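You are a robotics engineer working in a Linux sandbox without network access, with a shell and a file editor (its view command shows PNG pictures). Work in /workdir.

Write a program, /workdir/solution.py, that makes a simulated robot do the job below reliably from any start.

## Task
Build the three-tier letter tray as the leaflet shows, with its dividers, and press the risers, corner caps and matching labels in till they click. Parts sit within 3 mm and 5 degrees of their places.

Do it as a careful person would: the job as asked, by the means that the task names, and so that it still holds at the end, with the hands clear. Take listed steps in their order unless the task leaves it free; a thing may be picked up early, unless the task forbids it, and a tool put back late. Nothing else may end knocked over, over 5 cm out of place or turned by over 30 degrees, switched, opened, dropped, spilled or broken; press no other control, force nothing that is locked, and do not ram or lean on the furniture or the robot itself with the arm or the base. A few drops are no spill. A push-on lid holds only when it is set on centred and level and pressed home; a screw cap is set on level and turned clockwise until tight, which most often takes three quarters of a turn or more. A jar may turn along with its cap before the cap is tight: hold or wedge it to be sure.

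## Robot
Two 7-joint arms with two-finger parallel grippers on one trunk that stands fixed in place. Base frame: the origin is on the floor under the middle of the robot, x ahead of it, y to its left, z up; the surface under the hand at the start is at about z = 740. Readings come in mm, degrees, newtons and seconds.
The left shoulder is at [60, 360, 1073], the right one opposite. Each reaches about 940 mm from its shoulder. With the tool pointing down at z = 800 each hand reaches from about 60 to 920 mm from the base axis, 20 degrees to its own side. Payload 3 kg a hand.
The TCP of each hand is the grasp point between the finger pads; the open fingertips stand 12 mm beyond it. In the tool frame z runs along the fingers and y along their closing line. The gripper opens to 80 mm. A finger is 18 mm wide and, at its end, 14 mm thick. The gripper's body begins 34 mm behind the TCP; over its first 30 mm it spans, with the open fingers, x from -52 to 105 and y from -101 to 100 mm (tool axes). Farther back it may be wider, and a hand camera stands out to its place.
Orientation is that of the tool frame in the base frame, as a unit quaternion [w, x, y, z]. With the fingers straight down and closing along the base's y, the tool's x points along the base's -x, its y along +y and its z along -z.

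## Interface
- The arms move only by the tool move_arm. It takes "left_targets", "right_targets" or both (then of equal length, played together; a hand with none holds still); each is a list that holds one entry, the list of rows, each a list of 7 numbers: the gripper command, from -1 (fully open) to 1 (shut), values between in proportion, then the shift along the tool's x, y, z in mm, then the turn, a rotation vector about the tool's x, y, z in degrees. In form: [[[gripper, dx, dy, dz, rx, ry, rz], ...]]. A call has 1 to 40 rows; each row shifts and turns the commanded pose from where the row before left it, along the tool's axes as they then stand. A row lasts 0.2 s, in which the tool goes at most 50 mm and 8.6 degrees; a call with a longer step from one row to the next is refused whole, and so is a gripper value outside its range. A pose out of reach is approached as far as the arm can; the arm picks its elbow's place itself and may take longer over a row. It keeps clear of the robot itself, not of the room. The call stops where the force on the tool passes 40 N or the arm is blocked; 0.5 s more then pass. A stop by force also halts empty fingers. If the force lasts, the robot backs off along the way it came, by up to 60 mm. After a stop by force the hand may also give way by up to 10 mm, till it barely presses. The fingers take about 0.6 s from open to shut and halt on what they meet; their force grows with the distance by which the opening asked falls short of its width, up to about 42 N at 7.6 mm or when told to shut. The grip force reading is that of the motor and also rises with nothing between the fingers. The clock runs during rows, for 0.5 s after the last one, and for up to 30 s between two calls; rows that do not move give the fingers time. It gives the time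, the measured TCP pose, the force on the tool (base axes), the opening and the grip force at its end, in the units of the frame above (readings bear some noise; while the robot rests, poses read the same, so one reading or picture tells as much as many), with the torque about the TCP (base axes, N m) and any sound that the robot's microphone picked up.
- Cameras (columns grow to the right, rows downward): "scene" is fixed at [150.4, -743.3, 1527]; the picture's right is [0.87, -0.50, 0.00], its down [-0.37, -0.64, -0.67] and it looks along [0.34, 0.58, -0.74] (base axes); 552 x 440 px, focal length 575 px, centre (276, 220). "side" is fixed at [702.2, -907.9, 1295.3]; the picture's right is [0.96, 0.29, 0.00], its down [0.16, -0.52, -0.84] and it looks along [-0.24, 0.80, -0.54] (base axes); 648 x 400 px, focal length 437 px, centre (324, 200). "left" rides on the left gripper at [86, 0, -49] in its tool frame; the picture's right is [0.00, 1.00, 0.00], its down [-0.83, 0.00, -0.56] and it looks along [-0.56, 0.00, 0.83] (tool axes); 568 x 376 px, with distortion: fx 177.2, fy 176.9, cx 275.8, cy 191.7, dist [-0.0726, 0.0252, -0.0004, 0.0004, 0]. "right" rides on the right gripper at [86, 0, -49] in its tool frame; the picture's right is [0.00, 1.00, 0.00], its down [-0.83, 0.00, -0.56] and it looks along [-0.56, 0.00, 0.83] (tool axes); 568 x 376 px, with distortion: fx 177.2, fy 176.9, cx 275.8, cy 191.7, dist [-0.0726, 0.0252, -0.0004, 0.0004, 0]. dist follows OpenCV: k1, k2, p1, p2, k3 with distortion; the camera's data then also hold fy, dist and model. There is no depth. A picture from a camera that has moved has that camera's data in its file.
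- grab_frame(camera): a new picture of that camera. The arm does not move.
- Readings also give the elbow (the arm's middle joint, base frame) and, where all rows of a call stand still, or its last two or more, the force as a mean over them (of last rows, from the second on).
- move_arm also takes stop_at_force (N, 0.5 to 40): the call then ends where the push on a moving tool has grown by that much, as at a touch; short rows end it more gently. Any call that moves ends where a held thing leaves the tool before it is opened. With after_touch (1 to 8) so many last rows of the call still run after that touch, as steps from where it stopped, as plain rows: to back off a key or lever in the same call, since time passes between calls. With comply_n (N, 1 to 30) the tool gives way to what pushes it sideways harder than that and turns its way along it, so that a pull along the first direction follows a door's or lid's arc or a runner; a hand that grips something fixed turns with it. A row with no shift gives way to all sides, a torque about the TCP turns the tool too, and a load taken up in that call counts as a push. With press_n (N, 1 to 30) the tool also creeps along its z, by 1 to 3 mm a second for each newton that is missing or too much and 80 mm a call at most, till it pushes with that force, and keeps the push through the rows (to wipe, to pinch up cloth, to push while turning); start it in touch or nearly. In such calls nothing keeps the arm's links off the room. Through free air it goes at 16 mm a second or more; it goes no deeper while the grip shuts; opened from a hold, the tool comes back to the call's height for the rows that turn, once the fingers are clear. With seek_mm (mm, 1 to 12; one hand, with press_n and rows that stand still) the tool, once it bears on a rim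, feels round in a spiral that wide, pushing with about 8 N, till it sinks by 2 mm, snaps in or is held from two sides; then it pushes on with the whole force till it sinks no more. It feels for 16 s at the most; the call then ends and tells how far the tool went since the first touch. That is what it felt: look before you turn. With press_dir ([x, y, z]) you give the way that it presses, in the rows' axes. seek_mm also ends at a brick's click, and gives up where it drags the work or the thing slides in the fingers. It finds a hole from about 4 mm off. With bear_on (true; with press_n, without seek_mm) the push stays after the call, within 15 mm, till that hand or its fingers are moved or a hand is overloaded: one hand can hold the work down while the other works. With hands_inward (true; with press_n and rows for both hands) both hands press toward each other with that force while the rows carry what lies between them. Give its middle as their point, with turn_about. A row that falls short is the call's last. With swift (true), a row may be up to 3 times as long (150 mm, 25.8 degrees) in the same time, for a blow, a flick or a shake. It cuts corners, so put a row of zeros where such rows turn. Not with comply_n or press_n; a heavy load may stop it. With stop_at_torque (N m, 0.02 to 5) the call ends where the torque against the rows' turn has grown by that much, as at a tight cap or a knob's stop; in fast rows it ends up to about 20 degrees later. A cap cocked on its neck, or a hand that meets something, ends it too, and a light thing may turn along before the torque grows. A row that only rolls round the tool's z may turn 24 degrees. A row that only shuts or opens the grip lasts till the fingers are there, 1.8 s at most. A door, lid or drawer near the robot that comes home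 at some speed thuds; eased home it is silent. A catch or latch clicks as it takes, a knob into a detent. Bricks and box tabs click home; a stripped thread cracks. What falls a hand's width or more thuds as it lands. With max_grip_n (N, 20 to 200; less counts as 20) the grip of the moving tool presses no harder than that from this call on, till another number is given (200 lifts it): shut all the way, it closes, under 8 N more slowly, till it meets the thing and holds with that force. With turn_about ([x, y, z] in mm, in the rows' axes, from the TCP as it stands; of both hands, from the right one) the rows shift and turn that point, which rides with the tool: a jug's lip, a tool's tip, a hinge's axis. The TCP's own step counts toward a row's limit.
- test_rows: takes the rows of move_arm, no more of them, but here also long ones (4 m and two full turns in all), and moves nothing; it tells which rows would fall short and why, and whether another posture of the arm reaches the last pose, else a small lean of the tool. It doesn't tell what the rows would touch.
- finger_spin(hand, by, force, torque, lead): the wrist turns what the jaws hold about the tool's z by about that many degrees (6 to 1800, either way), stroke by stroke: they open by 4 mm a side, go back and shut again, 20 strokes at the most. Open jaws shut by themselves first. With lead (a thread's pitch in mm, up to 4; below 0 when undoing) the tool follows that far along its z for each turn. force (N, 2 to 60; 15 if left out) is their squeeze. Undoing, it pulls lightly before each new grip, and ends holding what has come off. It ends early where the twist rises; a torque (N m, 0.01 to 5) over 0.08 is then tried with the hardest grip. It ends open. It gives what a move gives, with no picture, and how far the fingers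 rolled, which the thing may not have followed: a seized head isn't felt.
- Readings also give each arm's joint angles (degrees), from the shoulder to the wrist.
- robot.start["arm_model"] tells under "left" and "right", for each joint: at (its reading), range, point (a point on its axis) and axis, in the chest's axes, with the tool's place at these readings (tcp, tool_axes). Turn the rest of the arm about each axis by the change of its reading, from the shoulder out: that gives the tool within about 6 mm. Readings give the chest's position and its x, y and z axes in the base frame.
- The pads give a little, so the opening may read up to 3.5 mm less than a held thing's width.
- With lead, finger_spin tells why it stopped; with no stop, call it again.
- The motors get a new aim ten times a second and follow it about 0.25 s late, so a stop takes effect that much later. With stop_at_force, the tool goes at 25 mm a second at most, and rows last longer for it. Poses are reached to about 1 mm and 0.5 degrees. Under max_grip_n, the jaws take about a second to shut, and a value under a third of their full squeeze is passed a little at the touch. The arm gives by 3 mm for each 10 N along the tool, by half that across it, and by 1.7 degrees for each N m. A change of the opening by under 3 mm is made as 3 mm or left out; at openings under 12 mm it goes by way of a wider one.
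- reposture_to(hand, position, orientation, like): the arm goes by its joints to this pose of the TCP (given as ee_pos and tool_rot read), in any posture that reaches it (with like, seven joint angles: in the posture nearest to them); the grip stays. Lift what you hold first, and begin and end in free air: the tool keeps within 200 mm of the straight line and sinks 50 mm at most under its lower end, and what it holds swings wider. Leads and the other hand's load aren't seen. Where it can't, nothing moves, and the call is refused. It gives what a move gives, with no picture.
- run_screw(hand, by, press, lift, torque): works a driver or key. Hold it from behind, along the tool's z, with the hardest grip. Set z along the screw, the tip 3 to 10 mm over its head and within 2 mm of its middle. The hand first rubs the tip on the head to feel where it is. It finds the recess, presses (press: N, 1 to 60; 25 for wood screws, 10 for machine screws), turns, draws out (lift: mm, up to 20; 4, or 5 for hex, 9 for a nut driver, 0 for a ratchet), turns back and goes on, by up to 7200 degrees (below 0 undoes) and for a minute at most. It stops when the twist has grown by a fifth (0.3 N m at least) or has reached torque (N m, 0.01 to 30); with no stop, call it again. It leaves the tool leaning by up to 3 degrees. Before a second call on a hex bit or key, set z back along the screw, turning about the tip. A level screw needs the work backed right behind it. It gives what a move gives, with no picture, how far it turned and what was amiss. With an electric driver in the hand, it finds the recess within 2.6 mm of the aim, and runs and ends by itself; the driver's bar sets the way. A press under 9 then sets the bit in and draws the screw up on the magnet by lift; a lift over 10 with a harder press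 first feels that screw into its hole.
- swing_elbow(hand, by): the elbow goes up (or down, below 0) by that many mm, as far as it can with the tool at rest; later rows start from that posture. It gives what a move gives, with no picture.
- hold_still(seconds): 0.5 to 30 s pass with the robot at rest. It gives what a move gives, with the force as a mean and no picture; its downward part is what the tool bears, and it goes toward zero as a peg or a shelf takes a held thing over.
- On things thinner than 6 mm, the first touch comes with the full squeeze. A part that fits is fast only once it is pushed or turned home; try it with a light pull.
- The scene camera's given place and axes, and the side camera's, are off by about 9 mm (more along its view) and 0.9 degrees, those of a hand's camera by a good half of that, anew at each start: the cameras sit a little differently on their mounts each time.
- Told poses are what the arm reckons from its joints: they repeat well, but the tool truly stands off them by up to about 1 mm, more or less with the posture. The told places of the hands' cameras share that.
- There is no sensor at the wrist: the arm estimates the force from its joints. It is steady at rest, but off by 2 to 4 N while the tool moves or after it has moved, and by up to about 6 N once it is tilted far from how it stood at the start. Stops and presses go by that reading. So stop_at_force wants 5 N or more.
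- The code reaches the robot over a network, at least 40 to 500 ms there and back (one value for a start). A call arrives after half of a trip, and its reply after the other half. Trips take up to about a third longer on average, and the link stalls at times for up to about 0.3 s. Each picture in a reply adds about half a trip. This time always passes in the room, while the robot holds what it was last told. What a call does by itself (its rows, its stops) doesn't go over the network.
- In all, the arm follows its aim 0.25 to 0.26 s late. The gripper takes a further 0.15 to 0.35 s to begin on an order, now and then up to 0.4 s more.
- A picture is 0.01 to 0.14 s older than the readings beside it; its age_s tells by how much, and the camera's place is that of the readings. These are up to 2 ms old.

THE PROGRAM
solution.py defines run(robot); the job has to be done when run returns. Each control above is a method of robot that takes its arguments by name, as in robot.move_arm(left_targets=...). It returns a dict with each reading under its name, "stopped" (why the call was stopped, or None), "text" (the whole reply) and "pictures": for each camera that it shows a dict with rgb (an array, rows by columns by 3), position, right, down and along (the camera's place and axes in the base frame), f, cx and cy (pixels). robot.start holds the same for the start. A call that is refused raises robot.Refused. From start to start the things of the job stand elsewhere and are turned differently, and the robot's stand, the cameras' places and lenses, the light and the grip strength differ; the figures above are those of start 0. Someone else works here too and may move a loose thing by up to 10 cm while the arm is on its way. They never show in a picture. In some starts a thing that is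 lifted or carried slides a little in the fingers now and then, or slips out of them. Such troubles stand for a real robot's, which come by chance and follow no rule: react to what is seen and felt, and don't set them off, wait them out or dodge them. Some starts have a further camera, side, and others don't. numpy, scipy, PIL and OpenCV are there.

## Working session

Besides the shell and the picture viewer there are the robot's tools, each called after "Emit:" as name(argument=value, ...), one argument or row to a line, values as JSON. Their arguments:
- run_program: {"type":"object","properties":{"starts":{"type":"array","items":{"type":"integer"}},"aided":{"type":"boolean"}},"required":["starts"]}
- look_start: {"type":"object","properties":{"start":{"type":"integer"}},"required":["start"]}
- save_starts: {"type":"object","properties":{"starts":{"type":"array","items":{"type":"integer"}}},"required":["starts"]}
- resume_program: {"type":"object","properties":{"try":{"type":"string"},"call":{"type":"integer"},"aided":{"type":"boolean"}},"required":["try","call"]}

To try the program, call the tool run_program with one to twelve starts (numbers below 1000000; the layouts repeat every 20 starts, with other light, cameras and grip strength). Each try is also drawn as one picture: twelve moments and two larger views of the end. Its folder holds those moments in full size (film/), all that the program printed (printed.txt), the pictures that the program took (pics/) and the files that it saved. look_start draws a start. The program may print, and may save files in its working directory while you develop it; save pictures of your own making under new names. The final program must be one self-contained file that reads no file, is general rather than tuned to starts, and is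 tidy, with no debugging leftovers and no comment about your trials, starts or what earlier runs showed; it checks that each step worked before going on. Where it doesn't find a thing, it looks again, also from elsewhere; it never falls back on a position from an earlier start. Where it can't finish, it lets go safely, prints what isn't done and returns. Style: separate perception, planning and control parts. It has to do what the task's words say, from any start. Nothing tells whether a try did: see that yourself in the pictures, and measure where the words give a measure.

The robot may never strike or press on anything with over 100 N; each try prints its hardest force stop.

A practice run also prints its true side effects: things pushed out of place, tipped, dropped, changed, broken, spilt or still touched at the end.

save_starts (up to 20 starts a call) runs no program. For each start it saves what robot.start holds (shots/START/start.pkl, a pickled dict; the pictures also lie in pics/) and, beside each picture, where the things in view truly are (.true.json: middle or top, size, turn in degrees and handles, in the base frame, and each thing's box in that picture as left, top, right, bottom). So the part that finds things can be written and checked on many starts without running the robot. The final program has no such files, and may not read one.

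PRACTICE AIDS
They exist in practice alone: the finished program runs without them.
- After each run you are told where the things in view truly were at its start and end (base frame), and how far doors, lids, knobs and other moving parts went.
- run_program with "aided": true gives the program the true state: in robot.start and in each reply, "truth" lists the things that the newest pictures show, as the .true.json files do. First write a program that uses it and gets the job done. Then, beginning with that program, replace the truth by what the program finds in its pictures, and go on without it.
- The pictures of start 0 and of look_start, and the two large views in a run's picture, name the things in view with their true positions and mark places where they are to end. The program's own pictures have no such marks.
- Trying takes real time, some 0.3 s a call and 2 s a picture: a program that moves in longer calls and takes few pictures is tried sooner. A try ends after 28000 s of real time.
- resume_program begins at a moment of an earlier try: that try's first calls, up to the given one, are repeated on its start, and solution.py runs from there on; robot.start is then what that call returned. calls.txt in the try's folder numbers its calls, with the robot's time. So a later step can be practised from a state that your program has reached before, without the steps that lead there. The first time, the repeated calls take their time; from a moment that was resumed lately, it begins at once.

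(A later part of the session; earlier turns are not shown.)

```bash
cd /workdir && cat src/10_geometry.py
```

```text
# ======================================================================== geometry

UP = np.array([0.0, 0.0, 1.0])
SELF = np.eye(4)
TABLE_Z = 740.0


def pose(xyz=(0, 0, 0), yaw=0.0):
    c, s = np.cos(np.radians(yaw)), np.sin(np.radians(yaw))
    return np.array([[c, -s, 0, xyz[0]], [s, c, 0, xyz[1]], [0, 0, 1, xyz[2]], [0, 0, 0, 1]])


def pitched(angle):
    return twist([0, 0, 0, 0, angle, 0])


def twist(vector):
    """The pose with this shift (first three) and rotation vector (last three)."""
    matrix = np.eye(4)
    matrix[:3, :3] = Rotation.from_rotvec(np.asarray(vector[3:6], float), degrees=True).as_matrix()
    matrix[:3, 3] = vector[:3]
    return matrix


def untwist(matrix):
    return np.r_[matrix[:3, 3], Rotation.from_matrix(matrix[:3, :3]).as_rotvec(degrees=True)]


def inv(matrix):
    result = np.eye(4)
    result[:3, :3] = matrix[:3, :3].T
    result[:3, 3] = -matrix[:3, :3].T @ matrix[:3, 3]
    return result


def apply(matrix, points):
    return np.asarray(points, float) @ matrix[:3, :3].T + matrix[:3, 3]


def shifted(matrix, offset):
    return pose(offset) @ matrix


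def raised(matrix, height):
    return shifted(matrix, height * UP)


def nudged(matrix, vector):
    """Shift a pose and turn it about its own origin, both in the outer axes."""
    result = matrix.copy()
    result[:3, :3] = twist(vector)[:3, :3] @ matrix[:3, :3]
    result[:3, 3] += vector[:3]
    return result


def difference(a, b):
    """The vector that nudges pose b onto pose a."""
    turn = Rotation.from_matrix(a[:3, :3] @ b[:3, :3].T).as_rotvec(degrees=True)
    return np.r_[a[:3, 3] - b[:3, 3], turn]


def wrap(angle):
    return (angle + 180.0) % 360.0 - 180.0


def yaw_of(matrix):
    return np.degrees(np.arctan2(matrix[1, 0], matrix[0, 0]))


def at_height(matrix, z):
    return raised(matrix, z - matrix[2, 3])


def tilt_of(matrix):
    return np.degrees(np.arccos(np.clip(matrix[2, 2], -1, 1)))


def levelled(matrix, z):
    return pose((*matrix[:2, 3], z), yaw_of(matrix))


def tool_pose(xyz, yaw=0.0, pitch=0.0):
    """A tool that points down. At yaw 0 its camera is on the robot's side; pitch raises the camera."""
    return pose(xyz, yaw) @ pitched(pitch + 180)


def heading(tool):
    """The yaw that a tool would have if it were tipped straight down."""
    return np.degrees(np.arctan2(-tool[1, 0] - tool[0, 1], tool[1, 1] - tool[0, 0]))


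def lean(tool):
    """The rotation vector by which a tool is tipped from pointing straight down."""
    axis = np.array([tool[1, 2], -tool[0, 2], 0.0])
    return axis / (norm(axis) + 1e-9) * np.degrees(np.arctan2(norm(axis), -tool[2, 2]))


def norm(vectors):
    return np.linalg.norm(vectors, axis=-1)


class Edges:
    """Sample points on edges, with their tangents.

    dark points to the side known to be darker (or is zero), twin leads to a close parallel
    edge (or is zero), and weight says how far the edge is to be trusted.
    """

    FIELDS = ("point", "tangent", "dark", "twin", "weight")

    def __init__(self, point, tangent, dark=(0, 0, 0), twin=(0, 0, 0), weight=1.0):
        self.point = np.asarray(point, float).reshape(-1, 3)
        self.tangent, self.dark, self.twin = (
            np.broadcast_to(np.asarray(v, float), self.point.shape) for v in (tangent, dark, twin))
        self.weight = np.broadcast_to(np.asarray(weight, float), len(self.point))

    @staticmethod
    def join(parts):
        return Edges(*(np.concatenate([getattr(p, name) for p in parts]) for name in Edges.FIELDS))

    @staticmethod
    def line(a, b, step=1.5, **kind):
        a, b = np.array(a, float), np.array(b, float)
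        count = max(2, int(norm(b - a) / step))
        return Edges(a + (b - a) * ((np.arange(count) + 0.5) / count)[:, None], (b - a) / count, **kind)

    @staticmethod
    def ring(centre, radius, span=(0, 360), hole=False, step=1.0, **kind):
        arc = np.radians(span[1] - span[0])
        count = max(2, int(np.ceil(arc * radius / step)))
        angle = np.radians(span[0]) + arc * (np.arange(count) + 0.5) / count
        out = np.c_[np.cos(angle), np.sin(angle), np.zeros(count)]
        return Edges(np.array(centre) + radius * out, np.cross(UP, out) * arc * radius / count,
                     dark=-out * hole, **kind)

    def moved(self, matrix):
        turn = matrix[:3, :3].T
        return Edges(apply(matrix, self.point), self.tangent @ turn, self.dark @ turn,
                     self.twin @ turn, self.weight)

    def only(self, keep):
        return Edges(*(getattr(self, name)[keep] for name in Edges.FIELDS))


class Shape:
    """A rigid thing made of boxes and upright cones, with the edges that show in a picture."""

    def __init__(self, boxes=(), cones=(), edges=()):
        self.boxes = np.sort(np.array(boxes, float).reshape(-1, 3, 2), axis=2)   # per axis: from, to
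        self.cones = np.array(cones, float).reshape(-1, 6)                        # x, y, z0, z1, r0, r1
        self.edges = Edges.join(edges) if edges else None
        self.wires, self.skin = self._surface()
        self.hull = self.wires[ConvexHull(self.wires).vertices]
        self.low, self.high = self.hull.min(0), self.hull.max(0)
        self.middle = (self.low + self.high) / 2

    def _surface(self, step=5.0):
        """Points along the creases and round sides, and points spread over the whole surface."""
        wires, faces = [], []
        for box in self.boxes:
            axes = [np.linspace(lo, hi, 2 + int((hi - lo) / step)) for lo, hi in box]
            grid = np.stack(np.meshgrid(*axes, indexing="ij"), -1).reshape(-1, 3)
            on_face = (grid[:, :, None] == box).any(2)
            on_grid = (np.round(grid / step) % 3 == 0).any(1)
            wires.append(grid[on_face.sum(1) >= 2])
            faces.append(grid[(on_face.sum(1) == 1) & on_grid])
        for x, y, z0, z1, r0, r1 in self.cones:
            for share in np.linspace(0, 1, 2 + int((z1 - z0) / step)):
                radius = r0 + share * (r1 - r0)
                wires.append(Edges.ring((x, y, z0 + share * (z1 - z0)), radius, step=min(step, radius)).point)
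        return np.vstack(wires), np.vstack(wires + faces)

    def edges_from(self, eye):
        return self.edges

    def hides(self, eye, points, margin):
        """Which points this shape, grown by margin, hides from the eye."""
        way = points - eye
        hidden = np.zeros(len(points), bool)
        with np.errstate(all="ignore"):
            for box in self.boxes:
                t0, t1 = (box[:, 0] - margin - eye) / way, (box[:, 1] + margin - eye) / way
                enter, leave = np.minimum(t0, t1).max(1), np.maximum(t0, t1).min(1)
                hidden |= (enter < leave) & (enter < 1) & (leave > 0)
            for x, y, z0, z1, r0, r1 in self.cones:
                offset, radius = eye[:2] - (x, y), min(r0, r1) + margin
                a, b = (way[:, :2] ** 2).sum(1), way[:, :2] @ offset
                root = np.sqrt(b * b - a * (offset @ offset - radius ** 2))
                t0, t1 = (z0 - margin - eye[2]) / way[:, 2], (z1 + margin - eye[2]) / way[:, 2]
                enter = np.maximum((-b - root) / a, np.minimum(t0, t1))
                leave = np.minimum((-b + root) / a, np.maximum(t0, t1))
                hidden |= (enter < leave) & (enter < 1) & (leave > 0)
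        return hidden

    def distance(self, points):
        """How far the nearest of the points is from this shape; below zero if it is inside."""
        gaps = [np.maximum(self.boxes[:, :, :1] - points.T, points.T - self.boxes[:, :, 1:])]
        for x, y, z0, z1, r0, r1 in self.cones:
            across = np.hypot(points[:, 0] - x, points[:, 1] - y) - max(r0, r1)
            gaps.append([[across, z0 - points[:, 2], points[:, 2] - z1]])
        gaps = np.concatenate(gaps)
        return (np.sqrt((np.maximum(gaps, 0) ** 2).sum(1)) + np.minimum(gaps.max(1), 0)).min(initial=np.inf)


class Turned(Shape):
    """A part that is round about its z axis. Its profile lists (z, radius) from the bottom up."""

    def __init__(self, *profile):
        super().__init__(cones=[(0, 0, z0, z1, r0, r1) for (z0, r0), (z1, r1) in zip(profile, profile[1:]) if z1 > z0])
        self.profile = np.array([(profile[0][0], 0), *profile, (profile[-1][0], 0)], float)

    def edges_from(self, eye):
        """Its outline as seen from this point, and its sharp rims."""
        (z, r), (dz, dr) = self.profile.T, np.diff(self.profile, axis=0).T
        toward = np.degrees(np.arctan2(eye[1], eye[0]))
        limit = (dz * r[:-1] + dr * (eye[2] - z[:-1])) / (dz * norm(eye[:2]) + 1e-9)
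        facing = np.degrees(np.arccos(np.clip(limit, -1, 1)))        # how far round each face is seen
        bends = np.diff(np.degrees(np.arctan2(dz, dr)))
        parts = []
        for k, side in itertools.product(range(len(dz)), (-1, 1)):
            if 0 < facing[k] < 180:
                out = pose(yaw=toward + side * facing[k])[:3, 0]
                parts.append(Edges.line(r[k] * out + z[k] * UP, r[k + 1] * out + z[k + 1] * UP, 1.0, weight=0.7))
            if k and bends[k - 1] > 0:
                least, most = sorted(facing[k - 1:k + 1])
                span = toward + side * np.array([least * (bends[k - 1] < 60), most])
                if abs(span[1] - span[0]) > 3:
                    parts.append(Edges.ring(z[k] * UP, r[k], sorted(span), step=0.7))
        return Edges.join(parts)


def outline(xs, ys, z, inside_dark=False, trim=1.0, step=1.5, **kind):
    """The four edges of a level rectangle."""
    edges = []
    for sign, x, y in zip((1, -1), xs, ys):
        edges.append(Edges.line((x, ys[0] + trim, z), (x, ys[1] - trim, z), min(step, 1.0),
                                dark=(sign * inside_dark, 0, 0), **kind))
        edges.append(Edges.line((xs[0] + trim, y, z), (xs[1] - trim, y, z), step,
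                                dark=(0, sign * inside_dark, 0), **kind))
    return edges


def strip(a, b, across, **kind):
    """Both edges of a narrow face whose middle runs from a to b."""
    half = np.array(across, float) / 2
    return [Edges.line(a + s * half, b + s * half, twin=-2 * s * half, **kind) for s in (-1, 1)]


# A tray's origin is under the middle of its floor, and its label pocket is at -y.
TRAY_HEIGHT, TRAY_FLOOR, TEAL_FEET = 30.0, 2.5, 2.0
WALL_X, WALL_Y, WALL = 79.6, 109.3, 2.7
CORNERS = [(-88.0, -98.0), (88.0, -98.0), (-88.0, 98.0), (88.0, 98.0)]
POCKET_Y, POCKET_TOP, POCKET_FLOOR = -115.6, 13.8, 6.0
SLOT_YS, SLOT_FLOOR, RIB_TOP = (-30.1, 39.9), 3.8, 27.0
RISER_PIN, RISER_BODY, RISER_TOP = 8.0, 42.0, 53.8
CAP_PIN, CAP_HEAD = 7.5, 11.5
LABEL_SIZE, DIVIDER_SIZE = (48.0, 5.0, 28.0), (155.0, 3.0, 38.0)
RACK_SIZE, RACK_ROW, RACK_DEPTH = (330.0, 90.0, 14.0), 27.0, 8.0
RACK_HOLES, RACK_LABELS, RACK_DIVIDER = (-125.0, -75.0, -25.0, 25.0, 75.0, 125.0), (-128.0, -49.0), 78.0
LEAFLET_SIZE, LEAFLET_LEAN = (425.0, 300.0), 30.0


def tray_shape(ribbed=False):
    top, half = TRAY_HEIGHT, WALL / 2
    width, length = WALL_X + half, WALL_Y + half
    boxes = [[(-width, width), (-length, length), (0, TRAY_FLOOR)],
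             [(-width, width), (WALL_Y - half, length), (0, top)],
             [(-width, width), (-length - 1, half - WALL_Y), (0, POCKET_TOP)],
             [(-29, 29), (-122, -length), (0, POCKET_TOP)]]
    edges = outline((-24.4, 24.4), (POCKET_Y - 2.8, POCKET_Y + 2.8), POCKET_TOP, inside_dark=True)
    edges += strip((-76, WALL_Y, top), (76, WALL_Y, top), (0, WALL, 0), step=4, weight=0.4)
    edges.append(Edges.line((-26, -121.1, POCKET_TOP), (26, -121.1, POCKET_TOP), 3, weight=0.4))
    for s in (-1, 1):
        edges += strip((s * 31, -WALL_Y, POCKET_TOP), (s * 76, -WALL_Y, POCKET_TOP), (0, WALL, 0), step=4, weight=0.4)
        boxes.append([(s * (WALL_X - half), s * width), (-length, length), (0, top)])
        edges += strip((s * WALL_X, -88, top), (s * WALL_X, 88, top), (WALL, 0, 0), step=4, weight=0.4)
        for y, side in itertools.product(SLOT_YS * ribbed, (-1, 1)):
            boxes.append([(s * 72.3, s * WALL_X), (y + side * 2.1, y + side * 4.65), (0, RIB_TOP)])
            edges += strip((s * 73, y + side * 3.4, RIB_TOP), (s * 77.5, y + side * 3.4, RIB_TOP), (0, 2.5, 0), step=0.5)
    for x, y in CORNERS:
        outward = 0 if x > 0 else 180
        edges.append(Edges.ring((x, y, top), 4.05, hole=True, step=0.8))
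        edges.append(Edges.ring((x, y, top), 9.0, (outward - 120, outward + 120)))
    return Shape(boxes, [(x, y, 0, top, 9, 9) for x, y in CORNERS], edges)


def with_underside(tray):
    """A tray with those edges as well that show when it lies on its side."""
    x, y = WALL_X + WALL / 2, WALL_Y + WALL / 2
    edges = outline((-x, x), (-y, y), 0, step=4) + outline((WALL - x, x - WALL), (WALL - y, y - WALL), TRAY_FLOOR, step=8, weight=0.5)
    for corner in CORNERS:
        edges.append(Edges.ring((*corner, 0), 9.0, np.array([-120, 120]) + 180 * (corner[0] < 0), step=2))
        edges.append(Edges.line((np.sign(corner[0]) * x, np.sign(corner[1]) * y, 1), (np.sign(corner[0]) * x, np.sign(corner[1]) * y, 29), 3))
    return Shape(tray.boxes, tray.cones, [tray.edges, *edges])


def plate_shape(size, panel=(), ends_weight=1.0):
    """A label or divider standing on its lower edge, with its length along x. panel is drawn on both faces."""
    x, y, top = size[0] / 2, size[1] / 2, size[2]
    edges = [edge.moved(twist([0, s * y, 0, 90, 0, 0])) for edge in panel for s in (-1, 1)]
    for z in (0, top):
        edges += strip((1 - x, 0, z), (x - 1, 0, z), (0, 2 * y, 0))
        edges += [Edges.line((s * x, 0.5 - y, z), (s * x, y - 0.5, z), 0.5, weight=ends_weight) for s in (-1, 1)]
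    for s in (-1, 1):
        edges += strip((s * x, 0, 1), (s * x, 0, top - 1), (0, 2 * y, 0), step=1.0)
    return Shape([[(-x, x), (-y, y), (0, top)]], edges=edges)


def rack_shape():
    """The dark block that the small parts stand in; its origin is in the middle of its top."""
    x, y = RACK_SIZE[0] / 2, RACK_SIZE[1] / 2
    edges = outline((-x, x), (-y, y), 0, step=3) + outline((-x, x), (-y, y), -RACK_SIZE[2], True, step=3, weight=0.5)
    return Shape([[(-x, x), (-y, y), (-RACK_SIZE[2], 0)]], edges=edges)


def leaflet_shape():
    """The board on its stand, with z up the board from the middle of its lower edge and x into it."""
    y, top = LEAFLET_SIZE[0] / 2, LEAFLET_SIZE[1]
    edges = [Edges.line((0, -y, 1), (0, y, 1), 5, dark=(0, 0, -1))]
    edges += [Edges.line((0, s * y, 0), (0, s * y, top), 5, dark=(0, s, 0)) for s in (-1, 1)]
    return Shape([[(0, 40), (-y, y), (0, top)]], edges=edges)


# The hand, in the tool's frame.
PAD_X, PAD_TOP, PAD_TIP, PAD_THICKNESS, FINGER_TIP = 9.64, -4.5, 9.7, 9.2, 12.0
PINCH = pose((0, 0, 4))         # what a part turns about between the pads
PALM = Shape([[(-24, 24), (-101, 101), (-112, -34)]])
HAND = Shape([PALM.boxes[0], [(-52, -24), (-17, 17), (-81, -42)], [(66, 113), (-22, 22), (-85, -36)],
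              [(24, 75), (-6, 6), (-98, -64)], [(0, 68), (0, 90), (-160, -110)]], [(0, 0, -300, -108, 46, 46)])
WRIST = Shape([[(-46, 140), (-60, 50), (-295, -155)], [(55, 121), (0, 132), (-262, -153)],     # x is toward the shoulder
               [(33, 143), (0, 132), (-250, -166)]])


@functools.lru_cache(maxsize=None)
def fingers(opening):
    """Both fingers at this opening. Their edges are those of the pads."""
    boxes, edges = [], []
    for s in (-1, 1):
        for x, (y0, y1), zs in ((9.6, (0, 14.5), (-6, FINGER_TIP)), (10, (8, 20), (-13, -6)),
                                (11, (12, 26), (-22, -13)), (12, (10, 26.5), (-34, -22))):
            boxes.append([(-x, x), (s * (opening / 2 + y0), s * (opening / 2 + y1)), zs])
        inner, outer = s * (opening / 2 + 1.5), s * (opening / 2 + PAD_THICKNESS)
        edges += [Edges.line((PAD_X, inner, PAD_TIP), (PAD_X, outer - s, PAD_TIP), 0.7, dark=(0, 0, -1)),
                  Edges.line((-PAD_X, inner, PAD_TOP), (-PAD_X, outer - s, PAD_TOP), 0.7, dark=(1, 0, 0)),
                  Edges.line((PAD_X, outer, PAD_TOP + 1), (PAD_X, outer, PAD_TIP - 1), 1.0, dark=(0, -s, 0)),
                  Edges.line((PAD_X - 2, outer, PAD_TOP), (1 - PAD_X, outer, PAD_TOP), 1.5, dark=(0, -s, 0))]
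    return Shape(boxes, edges=edges)


TRAY, RIBBED_TRAY = tray_shape(), tray_shape(ribbed=True)
TOPPLED_TRAY = with_underside(TRAY)
RACK, LEAFLET = rack_shape(), leaflet_shape()
TABLE_EDGE = Shape([[(0, 2), (-600, 600), (-4, -2)]], edges=[Edges.line((0, -600, 0), (0, 600, 0))])
HOLE = Shape(cones=[(0, 0, -RACK_DEPTH, -1, 4, 4)], edges=[Edges.ring((0, 0, 0), 4.1, hole=True, step=0.8)])
# A riser's or a cap's origin is in the middle of the shoulder over its lower pin.
RISER = Turned((-RISER_PIN, 2.8), (2 - RISER_PIN, 3.9), (0, 3.9), (0, 7), (RISER_BODY, 7), (RISER_BODY, 3.7),
               (RISER_TOP - 5, 3.7), (RISER_TOP, 1.5))
CAP = Turned((-CAP_PIN, 2.7), (1.5 - CAP_PIN, 3.55), (0, 3.55), (0, 9), (CAP_HEAD - 2.5, 9), (CAP_HEAD - 0.7, 8.3),
             (CAP_HEAD, 6.5))
CAP_RESTS = (0, 50, 90, 180)            # its tilt on its pin, on pin and rim, on its side, on its head
LABEL = plate_shape(LABEL_SIZE, outline((-20.3, 20.3), (10.5, 24.9), 0, weight=0.4), ends_weight=2.5)
DIVIDER = plate_shape(DIVIDER_SIZE, ends_weight=4.0)
TRAYS = (TRAY, RIBBED_TRAY)


def lowest(shape, where):
    return apply(where, shape.hull)[:, 2].min()


def end_for_end(shape, where):
    """The pose of a riser, label or divider that fills the same space the other way up."""
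    return where @ twist([0, 0, RISER_BODY if shape is RISER else shape.high[2], 0, 180, 0])


def mismatch(shape, a, b):
    """How far a shape at one pose stands out from the same shape at another."""
    offsets = np.abs(apply(inv(b) @ a, shape.hull) - shape.middle) - (shape.high - shape.middle)
    return norm(np.maximum(offsets, 0)).max()


def resting(shape, turned, xy, floor):
    """The pose of a shape that is turned like this, has its middle over xy and touches the height floor."""
    where = shifted(turned, (*(xy - apply(turned, shape.middle)[:2]), 0))
    return raised(where, floor - lowest(shape, where))


class Thing:
    """Something on the table. Its pose is kept relative to whatever it stands in or is held by."""

    def __init__(self, name, shape, local, parent=None):
        self.name, self.shape, self.local, self.parent = name, shape, local, parent
        self.fitted = False             # it is in its place in the letter tray
        self.sure = True                # it has not moved since it was last seen
        self.handled = False            # a hand has set it down, so it is known which way round it lies
        self.row = None                 # of a rack: the y of its holes

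    @property
    def pose(self):
        return self.local if self.parent is None else self.parent.pose @ self.local

    @pose.setter
    def pose(self, value):
        self.local = value if self.parent is None else inv(self.parent.pose) @ value

    @property
    def middle(self):
        return apply(self.pose, self.shape.middle)

    @property
    def root(self):
        return self.parent.root if isinstance(self.parent, Thing) else self

    def attach(self, parent, local=None):
        world = self.pose
        self.parent = parent
        if local is None:
            self.pose = world
        else:
            self.local = local
```

```bash
cd /workdir && awk 'length>120{print substr(FILENAME,5,2)":"FNR":"$0}' src/*.py
```

```text
10:280:            edges += strip((s * 73, y + side * 3.4, RIB_TOP), (s * 77.5, y + side * 3.4, RIB_TOP), (0, 2.5, 0), step=0.5)
10:291:    edges = outline((-x, x), (-y, y), 0, step=4) + outline((WALL - x, x - WALL), (WALL - y, y - WALL), TRAY_FLOOR, step=8, weight=0.5)
10:294:        edges.append(Edges.line((np.sign(corner[0]) * x, np.sign(corner[1]) * y, 1), (np.sign(corner[0]) * x, np.sign(corner[1]) * y, 29), 3))
10:331:WRIST = Shape([[(-46, 140), (-60, 50), (-295, -155)], [(55, 121), (0, 132), (-262, -153)],     # x is toward the shoulder
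20:13:    """One picture of a hand's camera, taken with the TCP at position. mount is where the camera really sits on the tool."""
30:128:    """Whether the views show a part of this shape in just this place. Seen edge on, an empty slot looks like a plate."""
30:154:                     rack.pose @ pose(yaw=yaw), near, STANDING), row) for yaw in (0, 180) for row in (-RACK_ROW, RACK_ROW)]
30:159:                labels.append((label_colour(rack.pose @ seat, best_views(near, shape, rack.pose @ seat, 3)), seat, rack))
30:303:        warm = warmth(view.sample(view.project(arc) + np.array([[(column, 0)] for column in (-12, 12, -4, -2, 0, 2, 4)])))
30:331:                fit, found = fit_in_hand(part, guess, view, others, (1, aside, 1, sag, 2 if turn else min(tip, 0.5), aside))
30:454:    """How well the views show a fallen part near a guess, and its pose. It rests squarely or else leans on something."""
30:515:    """Whether a tray that is not in the stack is found near its known place. It may lie aslant or lean on other things."""
40:76:    """The way by which open fingers come off a part: straight up or, if they do not close level, out along their pads."""
40:111:        """The least gap of the fingers, the hand and the wrist, up to ROOMY. Landing fingers may reach what is under them."""
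40:300:    seconds += [hold._replace(tool=raised(hold.tool, 6), cost=hold.cost + 1) for hold in seconds if part.shape is not CAP]
40:319:    return ranked_plans(scene, part, [hold for hold in passable if any(finger_gap(hold, s) > 1 for s in seconds)], go_on)
40:342:    """The first of some goals at which a hand can set a part down with ease, or else the best: its cost, and that goal."""
40:366:    """Plans that only move a part: to where it can be brought to its seat from when it is wanted, or if urgent anywhere."""
40:385:              for hold in holds(0, z + 3, [0], (0, -24, 24), [aside], [inv(part.pose) @ pose((x, y, 0), yaw)], norm(aside) / 5)]
40:389:        gaps = [around.gap(part.shape, raised(shifted(part.pose, share * shift), 2), beside=True) for share in (0.2, 0.5, 1)]
40:406:        return not step.any() or all(map(scene.over_table, feet)) and around.gap(base.shape, where) > min(start - 0.5, 1.9)
40:417:    """Shifts of the stack that give a hand more room to take a part, best first. What lies in the stack would go along."""
40:447:    """The parts that would do for the next step: strays, those beside the next label, those that the stack will hem in."""
40:457:    return [part for part in parts if part.parent is None] + sorted((p for p in parts if p.parent is not None), key=rank)
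50:63:        self.body.call("reposture_to", hand=self.side, position=goal[:3, 3].tolist(), orientation=[w, x, y, z], like=like)
50:136:        """Leave the middle of the table. An empty hand goes back to its easiest posture; a load stays over the table."""
55:127:            seats = [(rack, seat) for rack in scene.all("rack") for kind, seat in empty_seats(scene, rack) if kind is shape]
55:157:        """Look again for whatever is not sure to be where it was, large things first, and for what the next step lacks."""
60:36:        return next((plan for plan in fresh_first(itertools.islice(plans, 15), tries) if self.body.can_do(part, plan)), None)
60:100:        fit, where = fit_in_hand(part, part.pose, view, [(fingers(round(giver.opening)), giver.tool)], (1, 1, 1, 1, 1, 1))
60:205:        """Lower a part that is just over its seat; give whether it went in. Only a part that has sunk is pressed hard."""
60:233:            if part.shape is RISER:                                                 # only its long pin goes in so easily
60:286:        """Move a part to where there is more room. If it is hemmed in, the stack is slid aside or the part drawn out."""
```

```bash
cd /workdir && sed -n '1,312p' src/30_scene.py
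```

```text
TABLE_MIDDLE, TABLE_REACH = (520.0, 0.0), (250.0, 600.0)
FIXED = 0.02                                # how far the guess is off for what cannot be otherwise
STANDING = (5, 5, 0.05, 0.1, 0.1, 2)        # how far the guess for a thing that rests at a known height may be off
INVENTORY = {"teal tray": (TRAY, 1), "orange tray": (TRAY, 1), "cream tray": (RIBBED_TRAY, 1), "rack": (RACK, 2),
             "teal label": (LABEL, 1), "orange label": (LABEL, 1), "cream label": (LABEL, 1), "riser": (RISER, 8),
             "cap": (CAP, 4), "divider": (DIVIDER, 2), "leaflet": (LEAFLET, 1), "table edge": (TABLE_EDGE, 1)}
SMALL = (RISER, CAP, LABEL, DIVIDER)


class Scene:
    """What is known of the things on the table."""

    def __init__(self):
        self.things = []
        self.bare = []              # spots on the table where nothing unknown lies

    def add(self, name, local, parent=None):
        self.things.append(Thing(name, INVENTORY[name][0], local, parent))
        return self.things[-1]

    def all(self, name):
        return [thing for thing in self.things if thing.name.endswith(name)]

    def __getitem__(self, name):
        return self.all(name)[0]

    def copy(self):
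        other = Scene()
        other.things = [copy.copy(thing) for thing in self.things]
        for thing in other.things:
            if thing.parent in self.things:
                thing.parent = other.things[self.things.index(thing.parent)]
        return other

    def missing(self):
        return [name for name, (_, count) in INVENTORY.items() for _ in range(count - len(self.all(name)))]

    def spare(self, name):
        return [thing for thing in self.all(name) if not thing.fitted]

    def strays(self):
        """The small parts that are in no rack and no seat."""
        return [t for t in self.things if t.parent is None and t.shape in SMALL]

    def stack(self):
        """The trays that are in the letter tray, from the bottom up."""
        return [thing for thing in self.family(self["teal tray"]) if thing.shape in TRAYS]

    def family(self, thing):
        """A thing with all that stands in it."""
        return [thing] + [t for child in self.things if child.parent is thing for t in self.family(child)]

    def apart_from(self, *things):
        return [(t.shape, t.pose) for t in self.things if t not in things]

    def over_table(self, point):
        return apply(inv(self["table edge"].pose), point)[0] > 0

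    def floor_under(self, point, falling=None):
        """The height at which something that falls at this point comes to rest."""
        floors = [TABLE_Z]
        for thing in self.all("tray") + self.all("rack"):
            box = thing.shape.boxes[0]
            if thing is not falling and (np.abs(apply(inv(thing.pose), (*point[:2], TABLE_Z))[:2]) < box[:2, 1]).all():
                floors.append(thing.pose[2, 3] + box[2, 1])
        return max(floors)


def best_views(views, shape, where, count):
    """The views that show most of a shape from closest by."""
    points = apply(where, shape.skin[::1 + len(shape.skin) // 40])
    merits = [view.sees(points).mean() ** 2 / norm(view.camera[:3, 3] - points.mean(0)) for view in views]
    return [views[i] for i in np.argsort(merits)[::-1][:count] if merits[i] > 0]


def colour_at(views, points):
    return np.median(np.vstack([view.colours(points) for view in views]), axis=0)


def warmth(rgb):
    """How much redder than blue a colour is, on a log scale that brightness does not change."""
    return np.log((np.maximum(rgb[..., 0], 0) + 8) / (np.maximum(rgb[..., 2], 0) + 8))


def colour_names(colours):
    """What some trays' or labels' colours are called. Where all three are there, they are told from each other."""
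    redness = [np.log((max(rgb[0], 0) + 8) / (max(rgb[1], 0) + 8)) for rgb in colours]
    ranks = np.argsort(np.argsort(redness)) if len(colours) == 3 else np.searchsorted((-0.15, 0.25), redness)
    return [("teal", "cream", "orange")[rank] for rank in ranks]


def search_table(shape, z, turn, views, count):
    """Fits of a shape that stands anywhere on the table, each with its views, best first and no two alike."""
    guess = pose((*TABLE_MIDDLE, z))
    top = shape.edges.only(shape.edges.point[:, 2] > -1)
    found = []
    for place in sweep([(level_edges(top.moved(guess), 150), views)], guess, TABLE_REACH, turn, 5.0, count):
        near = best_views(views, shape, place, 3)
        if near:
            found.append((locate([(shape, SELF)], place, near, 10, 4, (5, 5, 1.5, 0.15, 0.15, 2)), near))
    found.sort(key=lambda entry: -entry[0].merit)
    return [(fit.pose, near) for i, (fit, near) in enumerate(found)
            if fit.score > 0.4 and all(norm(fit.pose[:2, 3] - f.pose[:2, 3]) > 170 for f, _ in found[:i])]


def find_trays(scene, views):
    floor = [(x, y, TRAY_FLOOR) for x in (-40, 0, 40) for y in (-60, 0, 60)]
    found = search_table(TRAY, TABLE_Z, 180, views, 12)[:3]
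    for (where, _), colour in zip(found, colour_names([colour_at(near, apply(where, floor)) for where, near in found])):
        if not scene.all(colour + " tray"):
            scene.add(colour + " tray", levelled(where, TABLE_Z + TEAL_FEET * (colour == "teal")))


def find_racks(scene, views):
    """Add the two blocks that are darker than the table beyond their ends."""
    top = [(x, y, 0) for x in range(-150, 151, 20) for y in (-8, 8)]
    beyond = [(x, y, -RACK_SIZE[2]) for x in (-195, -180, 180, 195) for y in (-30, 0, 30)]
    for where, near in search_table(RACK, TABLE_Z + RACK_SIZE[2], 90, views, 12):
        dark = colour_at(near, apply(where, top)).sum() < 0.8 * colour_at(near, apply(where, beyond)).sum()
        apart = all(norm(thing.pose[:2, 3] - where[:2, 3]) > 120 for thing in scene.things)
        if dark and apart and len(scene.all("rack")) < 2:
            scene.add("rack", levelled(where, TABLE_Z + RACK_SIZE[2]))


def stands_at(scene, shape, where, views, least=0.42):
    """Whether the views show a part of this shape in just this place. Seen edge on, an empty slot looks like a plate."""
    eyes = apply(inv(where), [view.camera[:3, 3] for view in views])
    oblique = [view for view, eye in zip(views, eyes) if shape in (RISER, CAP) or abs(eye[1]) > 0.15 * norm(eye)]
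    return any(Fit([(shape, SELF)], where, [view], (1.5, 1.5, 1, 0.5, 0.5, 0.5), FINE,
                   [(t.shape, t.pose) for t in scene.all("rack") + scene.all("tray")]).merit > least
               for view in best_views(oblique or views, shape, where, 2))


def rack_seats(row):
    """What a rack with its holes in this row has seats for, and where."""
    return ([(RISER if x < 50 else CAP, pose((x, row, 0))) for x in RACK_HOLES]
            + [(DIVIDER, pose((RACK_DIVIDER, -row, -RACK_DEPTH)))]
            + [(LABEL, pose((x, -row, -RACK_DEPTH))) for x in RACK_LABELS])


def empty_seats(scene, rack):
    return [(shape, seat) for shape, seat in rack_seats(rack.row)
            if all(norm(t.local[:3, 3] - seat[:3, 3]) > 10 for t in scene.family(rack)[1:])]


def find_rack_contents(scene, views):
    """Tell which way round the racks stand, and which of their seats hold a riser, a divider or a label."""
    labels = []
    for rack in scene.all("rack"):
        near = best_views(views, RACK, rack.pose, 4)
        fits = [(Fit([(RACK, SELF)] + [entry for entry in rack_seats(row) if entry[0] is not CAP],
                     rack.pose @ pose(yaw=yaw), near, STANDING), row) for yaw in (0, 180) for row in (-RACK_ROW, RACK_ROW)]
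        fit, rack.row = max(fits, key=lambda way: way[0].score)
        rack.pose = levelled(fit.pose, rack.pose[2, 3])
        for shape, seat in rack_seats(rack.row):
            if shape is LABEL and stands_at(scene, shape, rack.pose @ seat, near):
                labels.append((label_colour(rack.pose @ seat, best_views(near, shape, rack.pose @ seat, 3)), seat, rack))
            elif shape in (RISER, DIVIDER) and stands_at(scene, shape, rack.pose @ seat, near):
                scene.add("riser" if shape is RISER else "divider", seat, rack)
    for name, (_, seat, rack) in zip(colour_names([colour for colour, _, _ in labels]), labels):
        scene.add(name + " label", seat, rack)


def find_leaflet(scene, views):
    middle = np.mean([rack.pose[:2, 3] for rack in scene.all("rack")], axis=0)
    guess = pose((middle[0] + 260, middle[1], TABLE_Z)) @ twist([0, 0, 0, 0, LEAFLET_LEAN, 0])
    near = blind_to_known(scene, best_views(views, LEAFLET, guess, 6))
    low = LEAFLET.edges.point[:, 2] < 2
    sides = LEAFLET.edges.only(np.flatnonzero(~low)[::3])
    fits = [Fit([(LEAFLET, SELF)], place @ pose(shift), near, (10, 10, 1, 0.1, 1, 2), COARSE)
            for place in sweep([(LEAFLET.edges.only(low).moved(guess), near)], guess, (110, 240), 35, 4.0, 8)
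            for shift in best_shifts([(view, sides.moved(place), place) for view in near], (0, 200, 0), 3.0, 2)]
    best = max(fits, key=lambda fit: fit.merit)
    if best.score > 0.6:
        scene.add("leaflet", best.pose)


def find_table_edge(scene, views):
    guess = pose((260, 0, TABLE_Z))
    edges = level_edges(TABLE_EDGE.edges.moved(guess), 100)
    scene.add("table edge", sweep([(edges, [view]) for view in views], guess, (80, 1), 3, 3.0, 1)[0])


def masked_mean(values, mask, radii, cell):
    """The mean of the unmasked values in a ring about each cell, and the share of the ring that is unmasked."""
    reach = int(radii[1] / cell)
    distance = cell * np.hypot(*np.mgrid[-reach:reach + 1, -reach:reach + 1])
    ring = ((distance >= radii[0]) & (distance <= radii[1])).astype(np.float32)
    share, total = (cv2.filter2D(a.astype(np.float32), -1, ring / ring.sum()) for a in (mask, values * mask))
    return total / np.maximum(share, 1e-3), share


def brown_spots(scene, views, middle, reach, count, cell=2.0):
    """Places that the views show as a small spot of warmer colour than what is around it, clearest first."""
    blockers = [(t.shape, t.pose, 2.0) for t in scene.things if t.shape not in (RACK, RISER, CAP)]
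    xs, ys = (np.arange(m - r, m + r + 1, cell) for m, r in zip(middle, np.broadcast_to(reach, 2)))
    grid = np.stack(np.meshgrid(xs, ys, middle[2:], indexing="ij"), -1)[:, :, 0]
    total, weight = np.zeros(grid.shape[:2]), np.full(grid.shape[:2], 0.02)
    for view in views:
        eye = view.camera[:3, 3]
        distance = norm(grid - eye)
        seen = distance < 480
        behind = grid + (grid - eye) * 10 / (eye[2] - grid[..., 2:])
        seen[seen] = view.sees(behind[seen], blockers, hand_margin=3)
        warm = np.minimum(warmth(view.sample(view.project(grid))), 1.2)
        inner, inner_share = masked_mean(warm, seen, (0, 6.5), cell)
        outer, outer_share = masked_mean(warm, seen, (14, 20), cell)
        trust = (inner_share > 0.7) * (outer_share > 0.3) * (250 / distance) ** 4
        total += trust * (inner - outer)
        weight += trust
    contrast = total / weight
    peaks = highest_peaks(contrast * (contrast == maximum_filter(contrast, int(16 / cell))), count)
    return [grid[tuple(peak)] for peak in peaks if contrast[tuple(peak)] > 0.35 and scene.over_table(grid[tuple(peak)])
            and all(norm(cap.middle - grid[tuple(peak)]) > 18 for cap in scene.all("cap"))]


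def refit(scene, thing, views, reach=8.0, support=0):
    """Whether a thing, with all that stands in it, is near its known pose. If so, that pose is brought up to date."""
    family, frame = scene.family(thing), pose(thing.pose[:3, 3])
    members = [(t.shape, inv(frame) @ t.pose) for t in family]
    if thing.shape is RACK:
        members += [(HOLE, inv(frame) @ thing.pose @ seat) for shape, seat in empty_seats(scene, thing)
                    if shape in (RISER, CAP)]
    fit = locate(members, frame, views, reach, 3.0, STANDING, scene.apart_from(*family))
    found = fit.score > 0.5 and fit.support > support
    if found:
        thing.root.pose = levelled(fit.pose, frame[2, 3]) @ inv(frame) @ thing.root.pose
    return found


def turn_if_reversed(scene, tray, views):
    """Whether a tray that stands by itself shows better with its pocket at the other end. If so, it is turned."""
    if tray.shape not in TRAYS or scene.family(tray.root) != [tray]:
        return False
    ways = (tray.pose, tray.pose @ pose(yaw=180))
    scores = [Fit([(tray.shape, SELF)], way, views, STANDING, FINE, scene.apart_from(tray)).score for way in ways]
    is_reversed = bool(scores[1] > scores[0] + 0.03)
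    tray.pose = ways[is_reversed]
    return is_reversed


def find_moved(scene, thing, views):
    """Whether a tray or a rack is found within a hand's length of its known pose."""
    root, start = thing.root, thing.root.pose
    on_root = inv(start) @ thing.pose
    edges = level_edges(thing.shape.edges.moved(thing.pose), 150)
    for place in sweep([(edges, views)], thing.pose, 130, 90 if thing.shape in TRAYS else 45, 4.0, 6):
        root.pose = place @ inv(on_root)
        if refit(scene, thing, views, support=150):
            return True
    root.pose = start
    return False


def calibrate_on(scene, views):
    """Refine a camera's mount from the trays and racks that several of its views show."""
    things = scene.all("tray") + scene.all("rack")
    heights = [thing.pose[2, 3] for thing in things]
    sightings = [(thing, [view for view in views if norm(view.camera[:3, 3] - thing.pose[:3, 3]) < 450
                          and view.sees(apply(thing.pose, thing.shape.skin[::20])).mean() > 0.6]) for thing in things]
    mount = calibrate(views, [sighting for sighting in sightings if len(sighting[1]) > 1])
    for thing, z in zip(things, heights):
        thing.pose = levelled(thing.pose, z)
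    return mount


def between_pads(shape, held):
    local = apply(held, shape.skin)
    return ((np.abs(local[:, :2]) < (PAD_X + 2, 30)).all(1) & (local[:, 2] < PAD_TIP)).any()


def fit_in_hand(part, guess, view, others, play):
    """Fit a held part near a guess, which may be off by play: mm across and along the sight, and degrees."""
    x, _, z = apply(inv(view.tool) @ guess, part.shape.middle) - view.mount[:3, 3]
    frame = view.tool @ pitched(np.degrees(np.arctan2(x, z)))
    frame[:3, 3] = part.parent.pose[:3, 3]
    fit = Fit([(part.shape, inv(frame) @ guess)], frame, [view], play, FINE, others)
    return fit, fit.pose @ inv(frame) @ guess


def at_likely_distance(part, where, view):
    """One view hardly tells how far off a small part is: it has stayed near where it was, or has slid straight down."""
    if part.shape not in (RISER, CAP, LABEL):
        return where
    pinched = (inv(part.local) @ PINCH)[:3, 3]
    moved = apply(where, pinched) - apply(part.pose, pinched)
    sight = apply(where, part.shape.middle) - view.camera[:3, 3]
    weights = np.array([1, 1, 0.05 if norm(np.cross(moved, sight)) > 1.5 * norm(sight) else 1])
    return shifted(where, -sight * (moved @ (weights * sight)) / (sight @ (weights * sight)))


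def lined_up_by_ends(divider, view):
    """The pose of a divider that is seen edge on, as a brown streak: its two ends tell how it has slid and turned."""
    eye = view.mount[:3, 3]
    corners = apply(divider.local, [(s * DIVIDER.high[0], 0, z) for s in (-1, 1) for z in (0, DIVIDER.high[2])]) - eye
    order = np.argsort(np.arctan2(corners[:, 0], corners[:, 2]))
    slopes, offsets = [], []
    for corner, outward in zip(corners[order[[0, -1]]], (-1, 1)):
        angles = outward * np.arange(-11, 11, 0.1)
        arc = apply(view.tool, eye + Rotation.from_euler("y", angles[:, None], degrees=True).apply(corner))
        warm = warmth(view.sample(view.project(arc) + np.array([[(column, 0)] for column in (-12, 12, -4, -2, 0, 2, 4)])))
        beside, middle = warm[:2].min(0), warm[2:].max(0)
        votes = np.clip(middle - 0.65 * beside - 0.35 * np.percentile(middle, 90), -0.15, 0.15) * view.sees(arc)
        offsets.append(np.radians(angles[np.argmax(np.cumsum(votes) - 0.05 * np.abs(angles))]) * norm(corner))
        across = np.cross((0, 1, 0), corner) / norm(corner)
        slopes.append((across[0], across[2], np.radians(np.cross(eye + corner - PINCH[:3, 3], across)[1])))
    dx, dz, turn = solve_robustly(np.array(slopes), np.array(offsets), np.array([1, 4]), np.inf, 0, (0.7, 3, 4))
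    return view.tool @ PINCH @ twist([dx, 0, dz, 0, turn, 0]) @ inv(PINCH) @ divider.local
```

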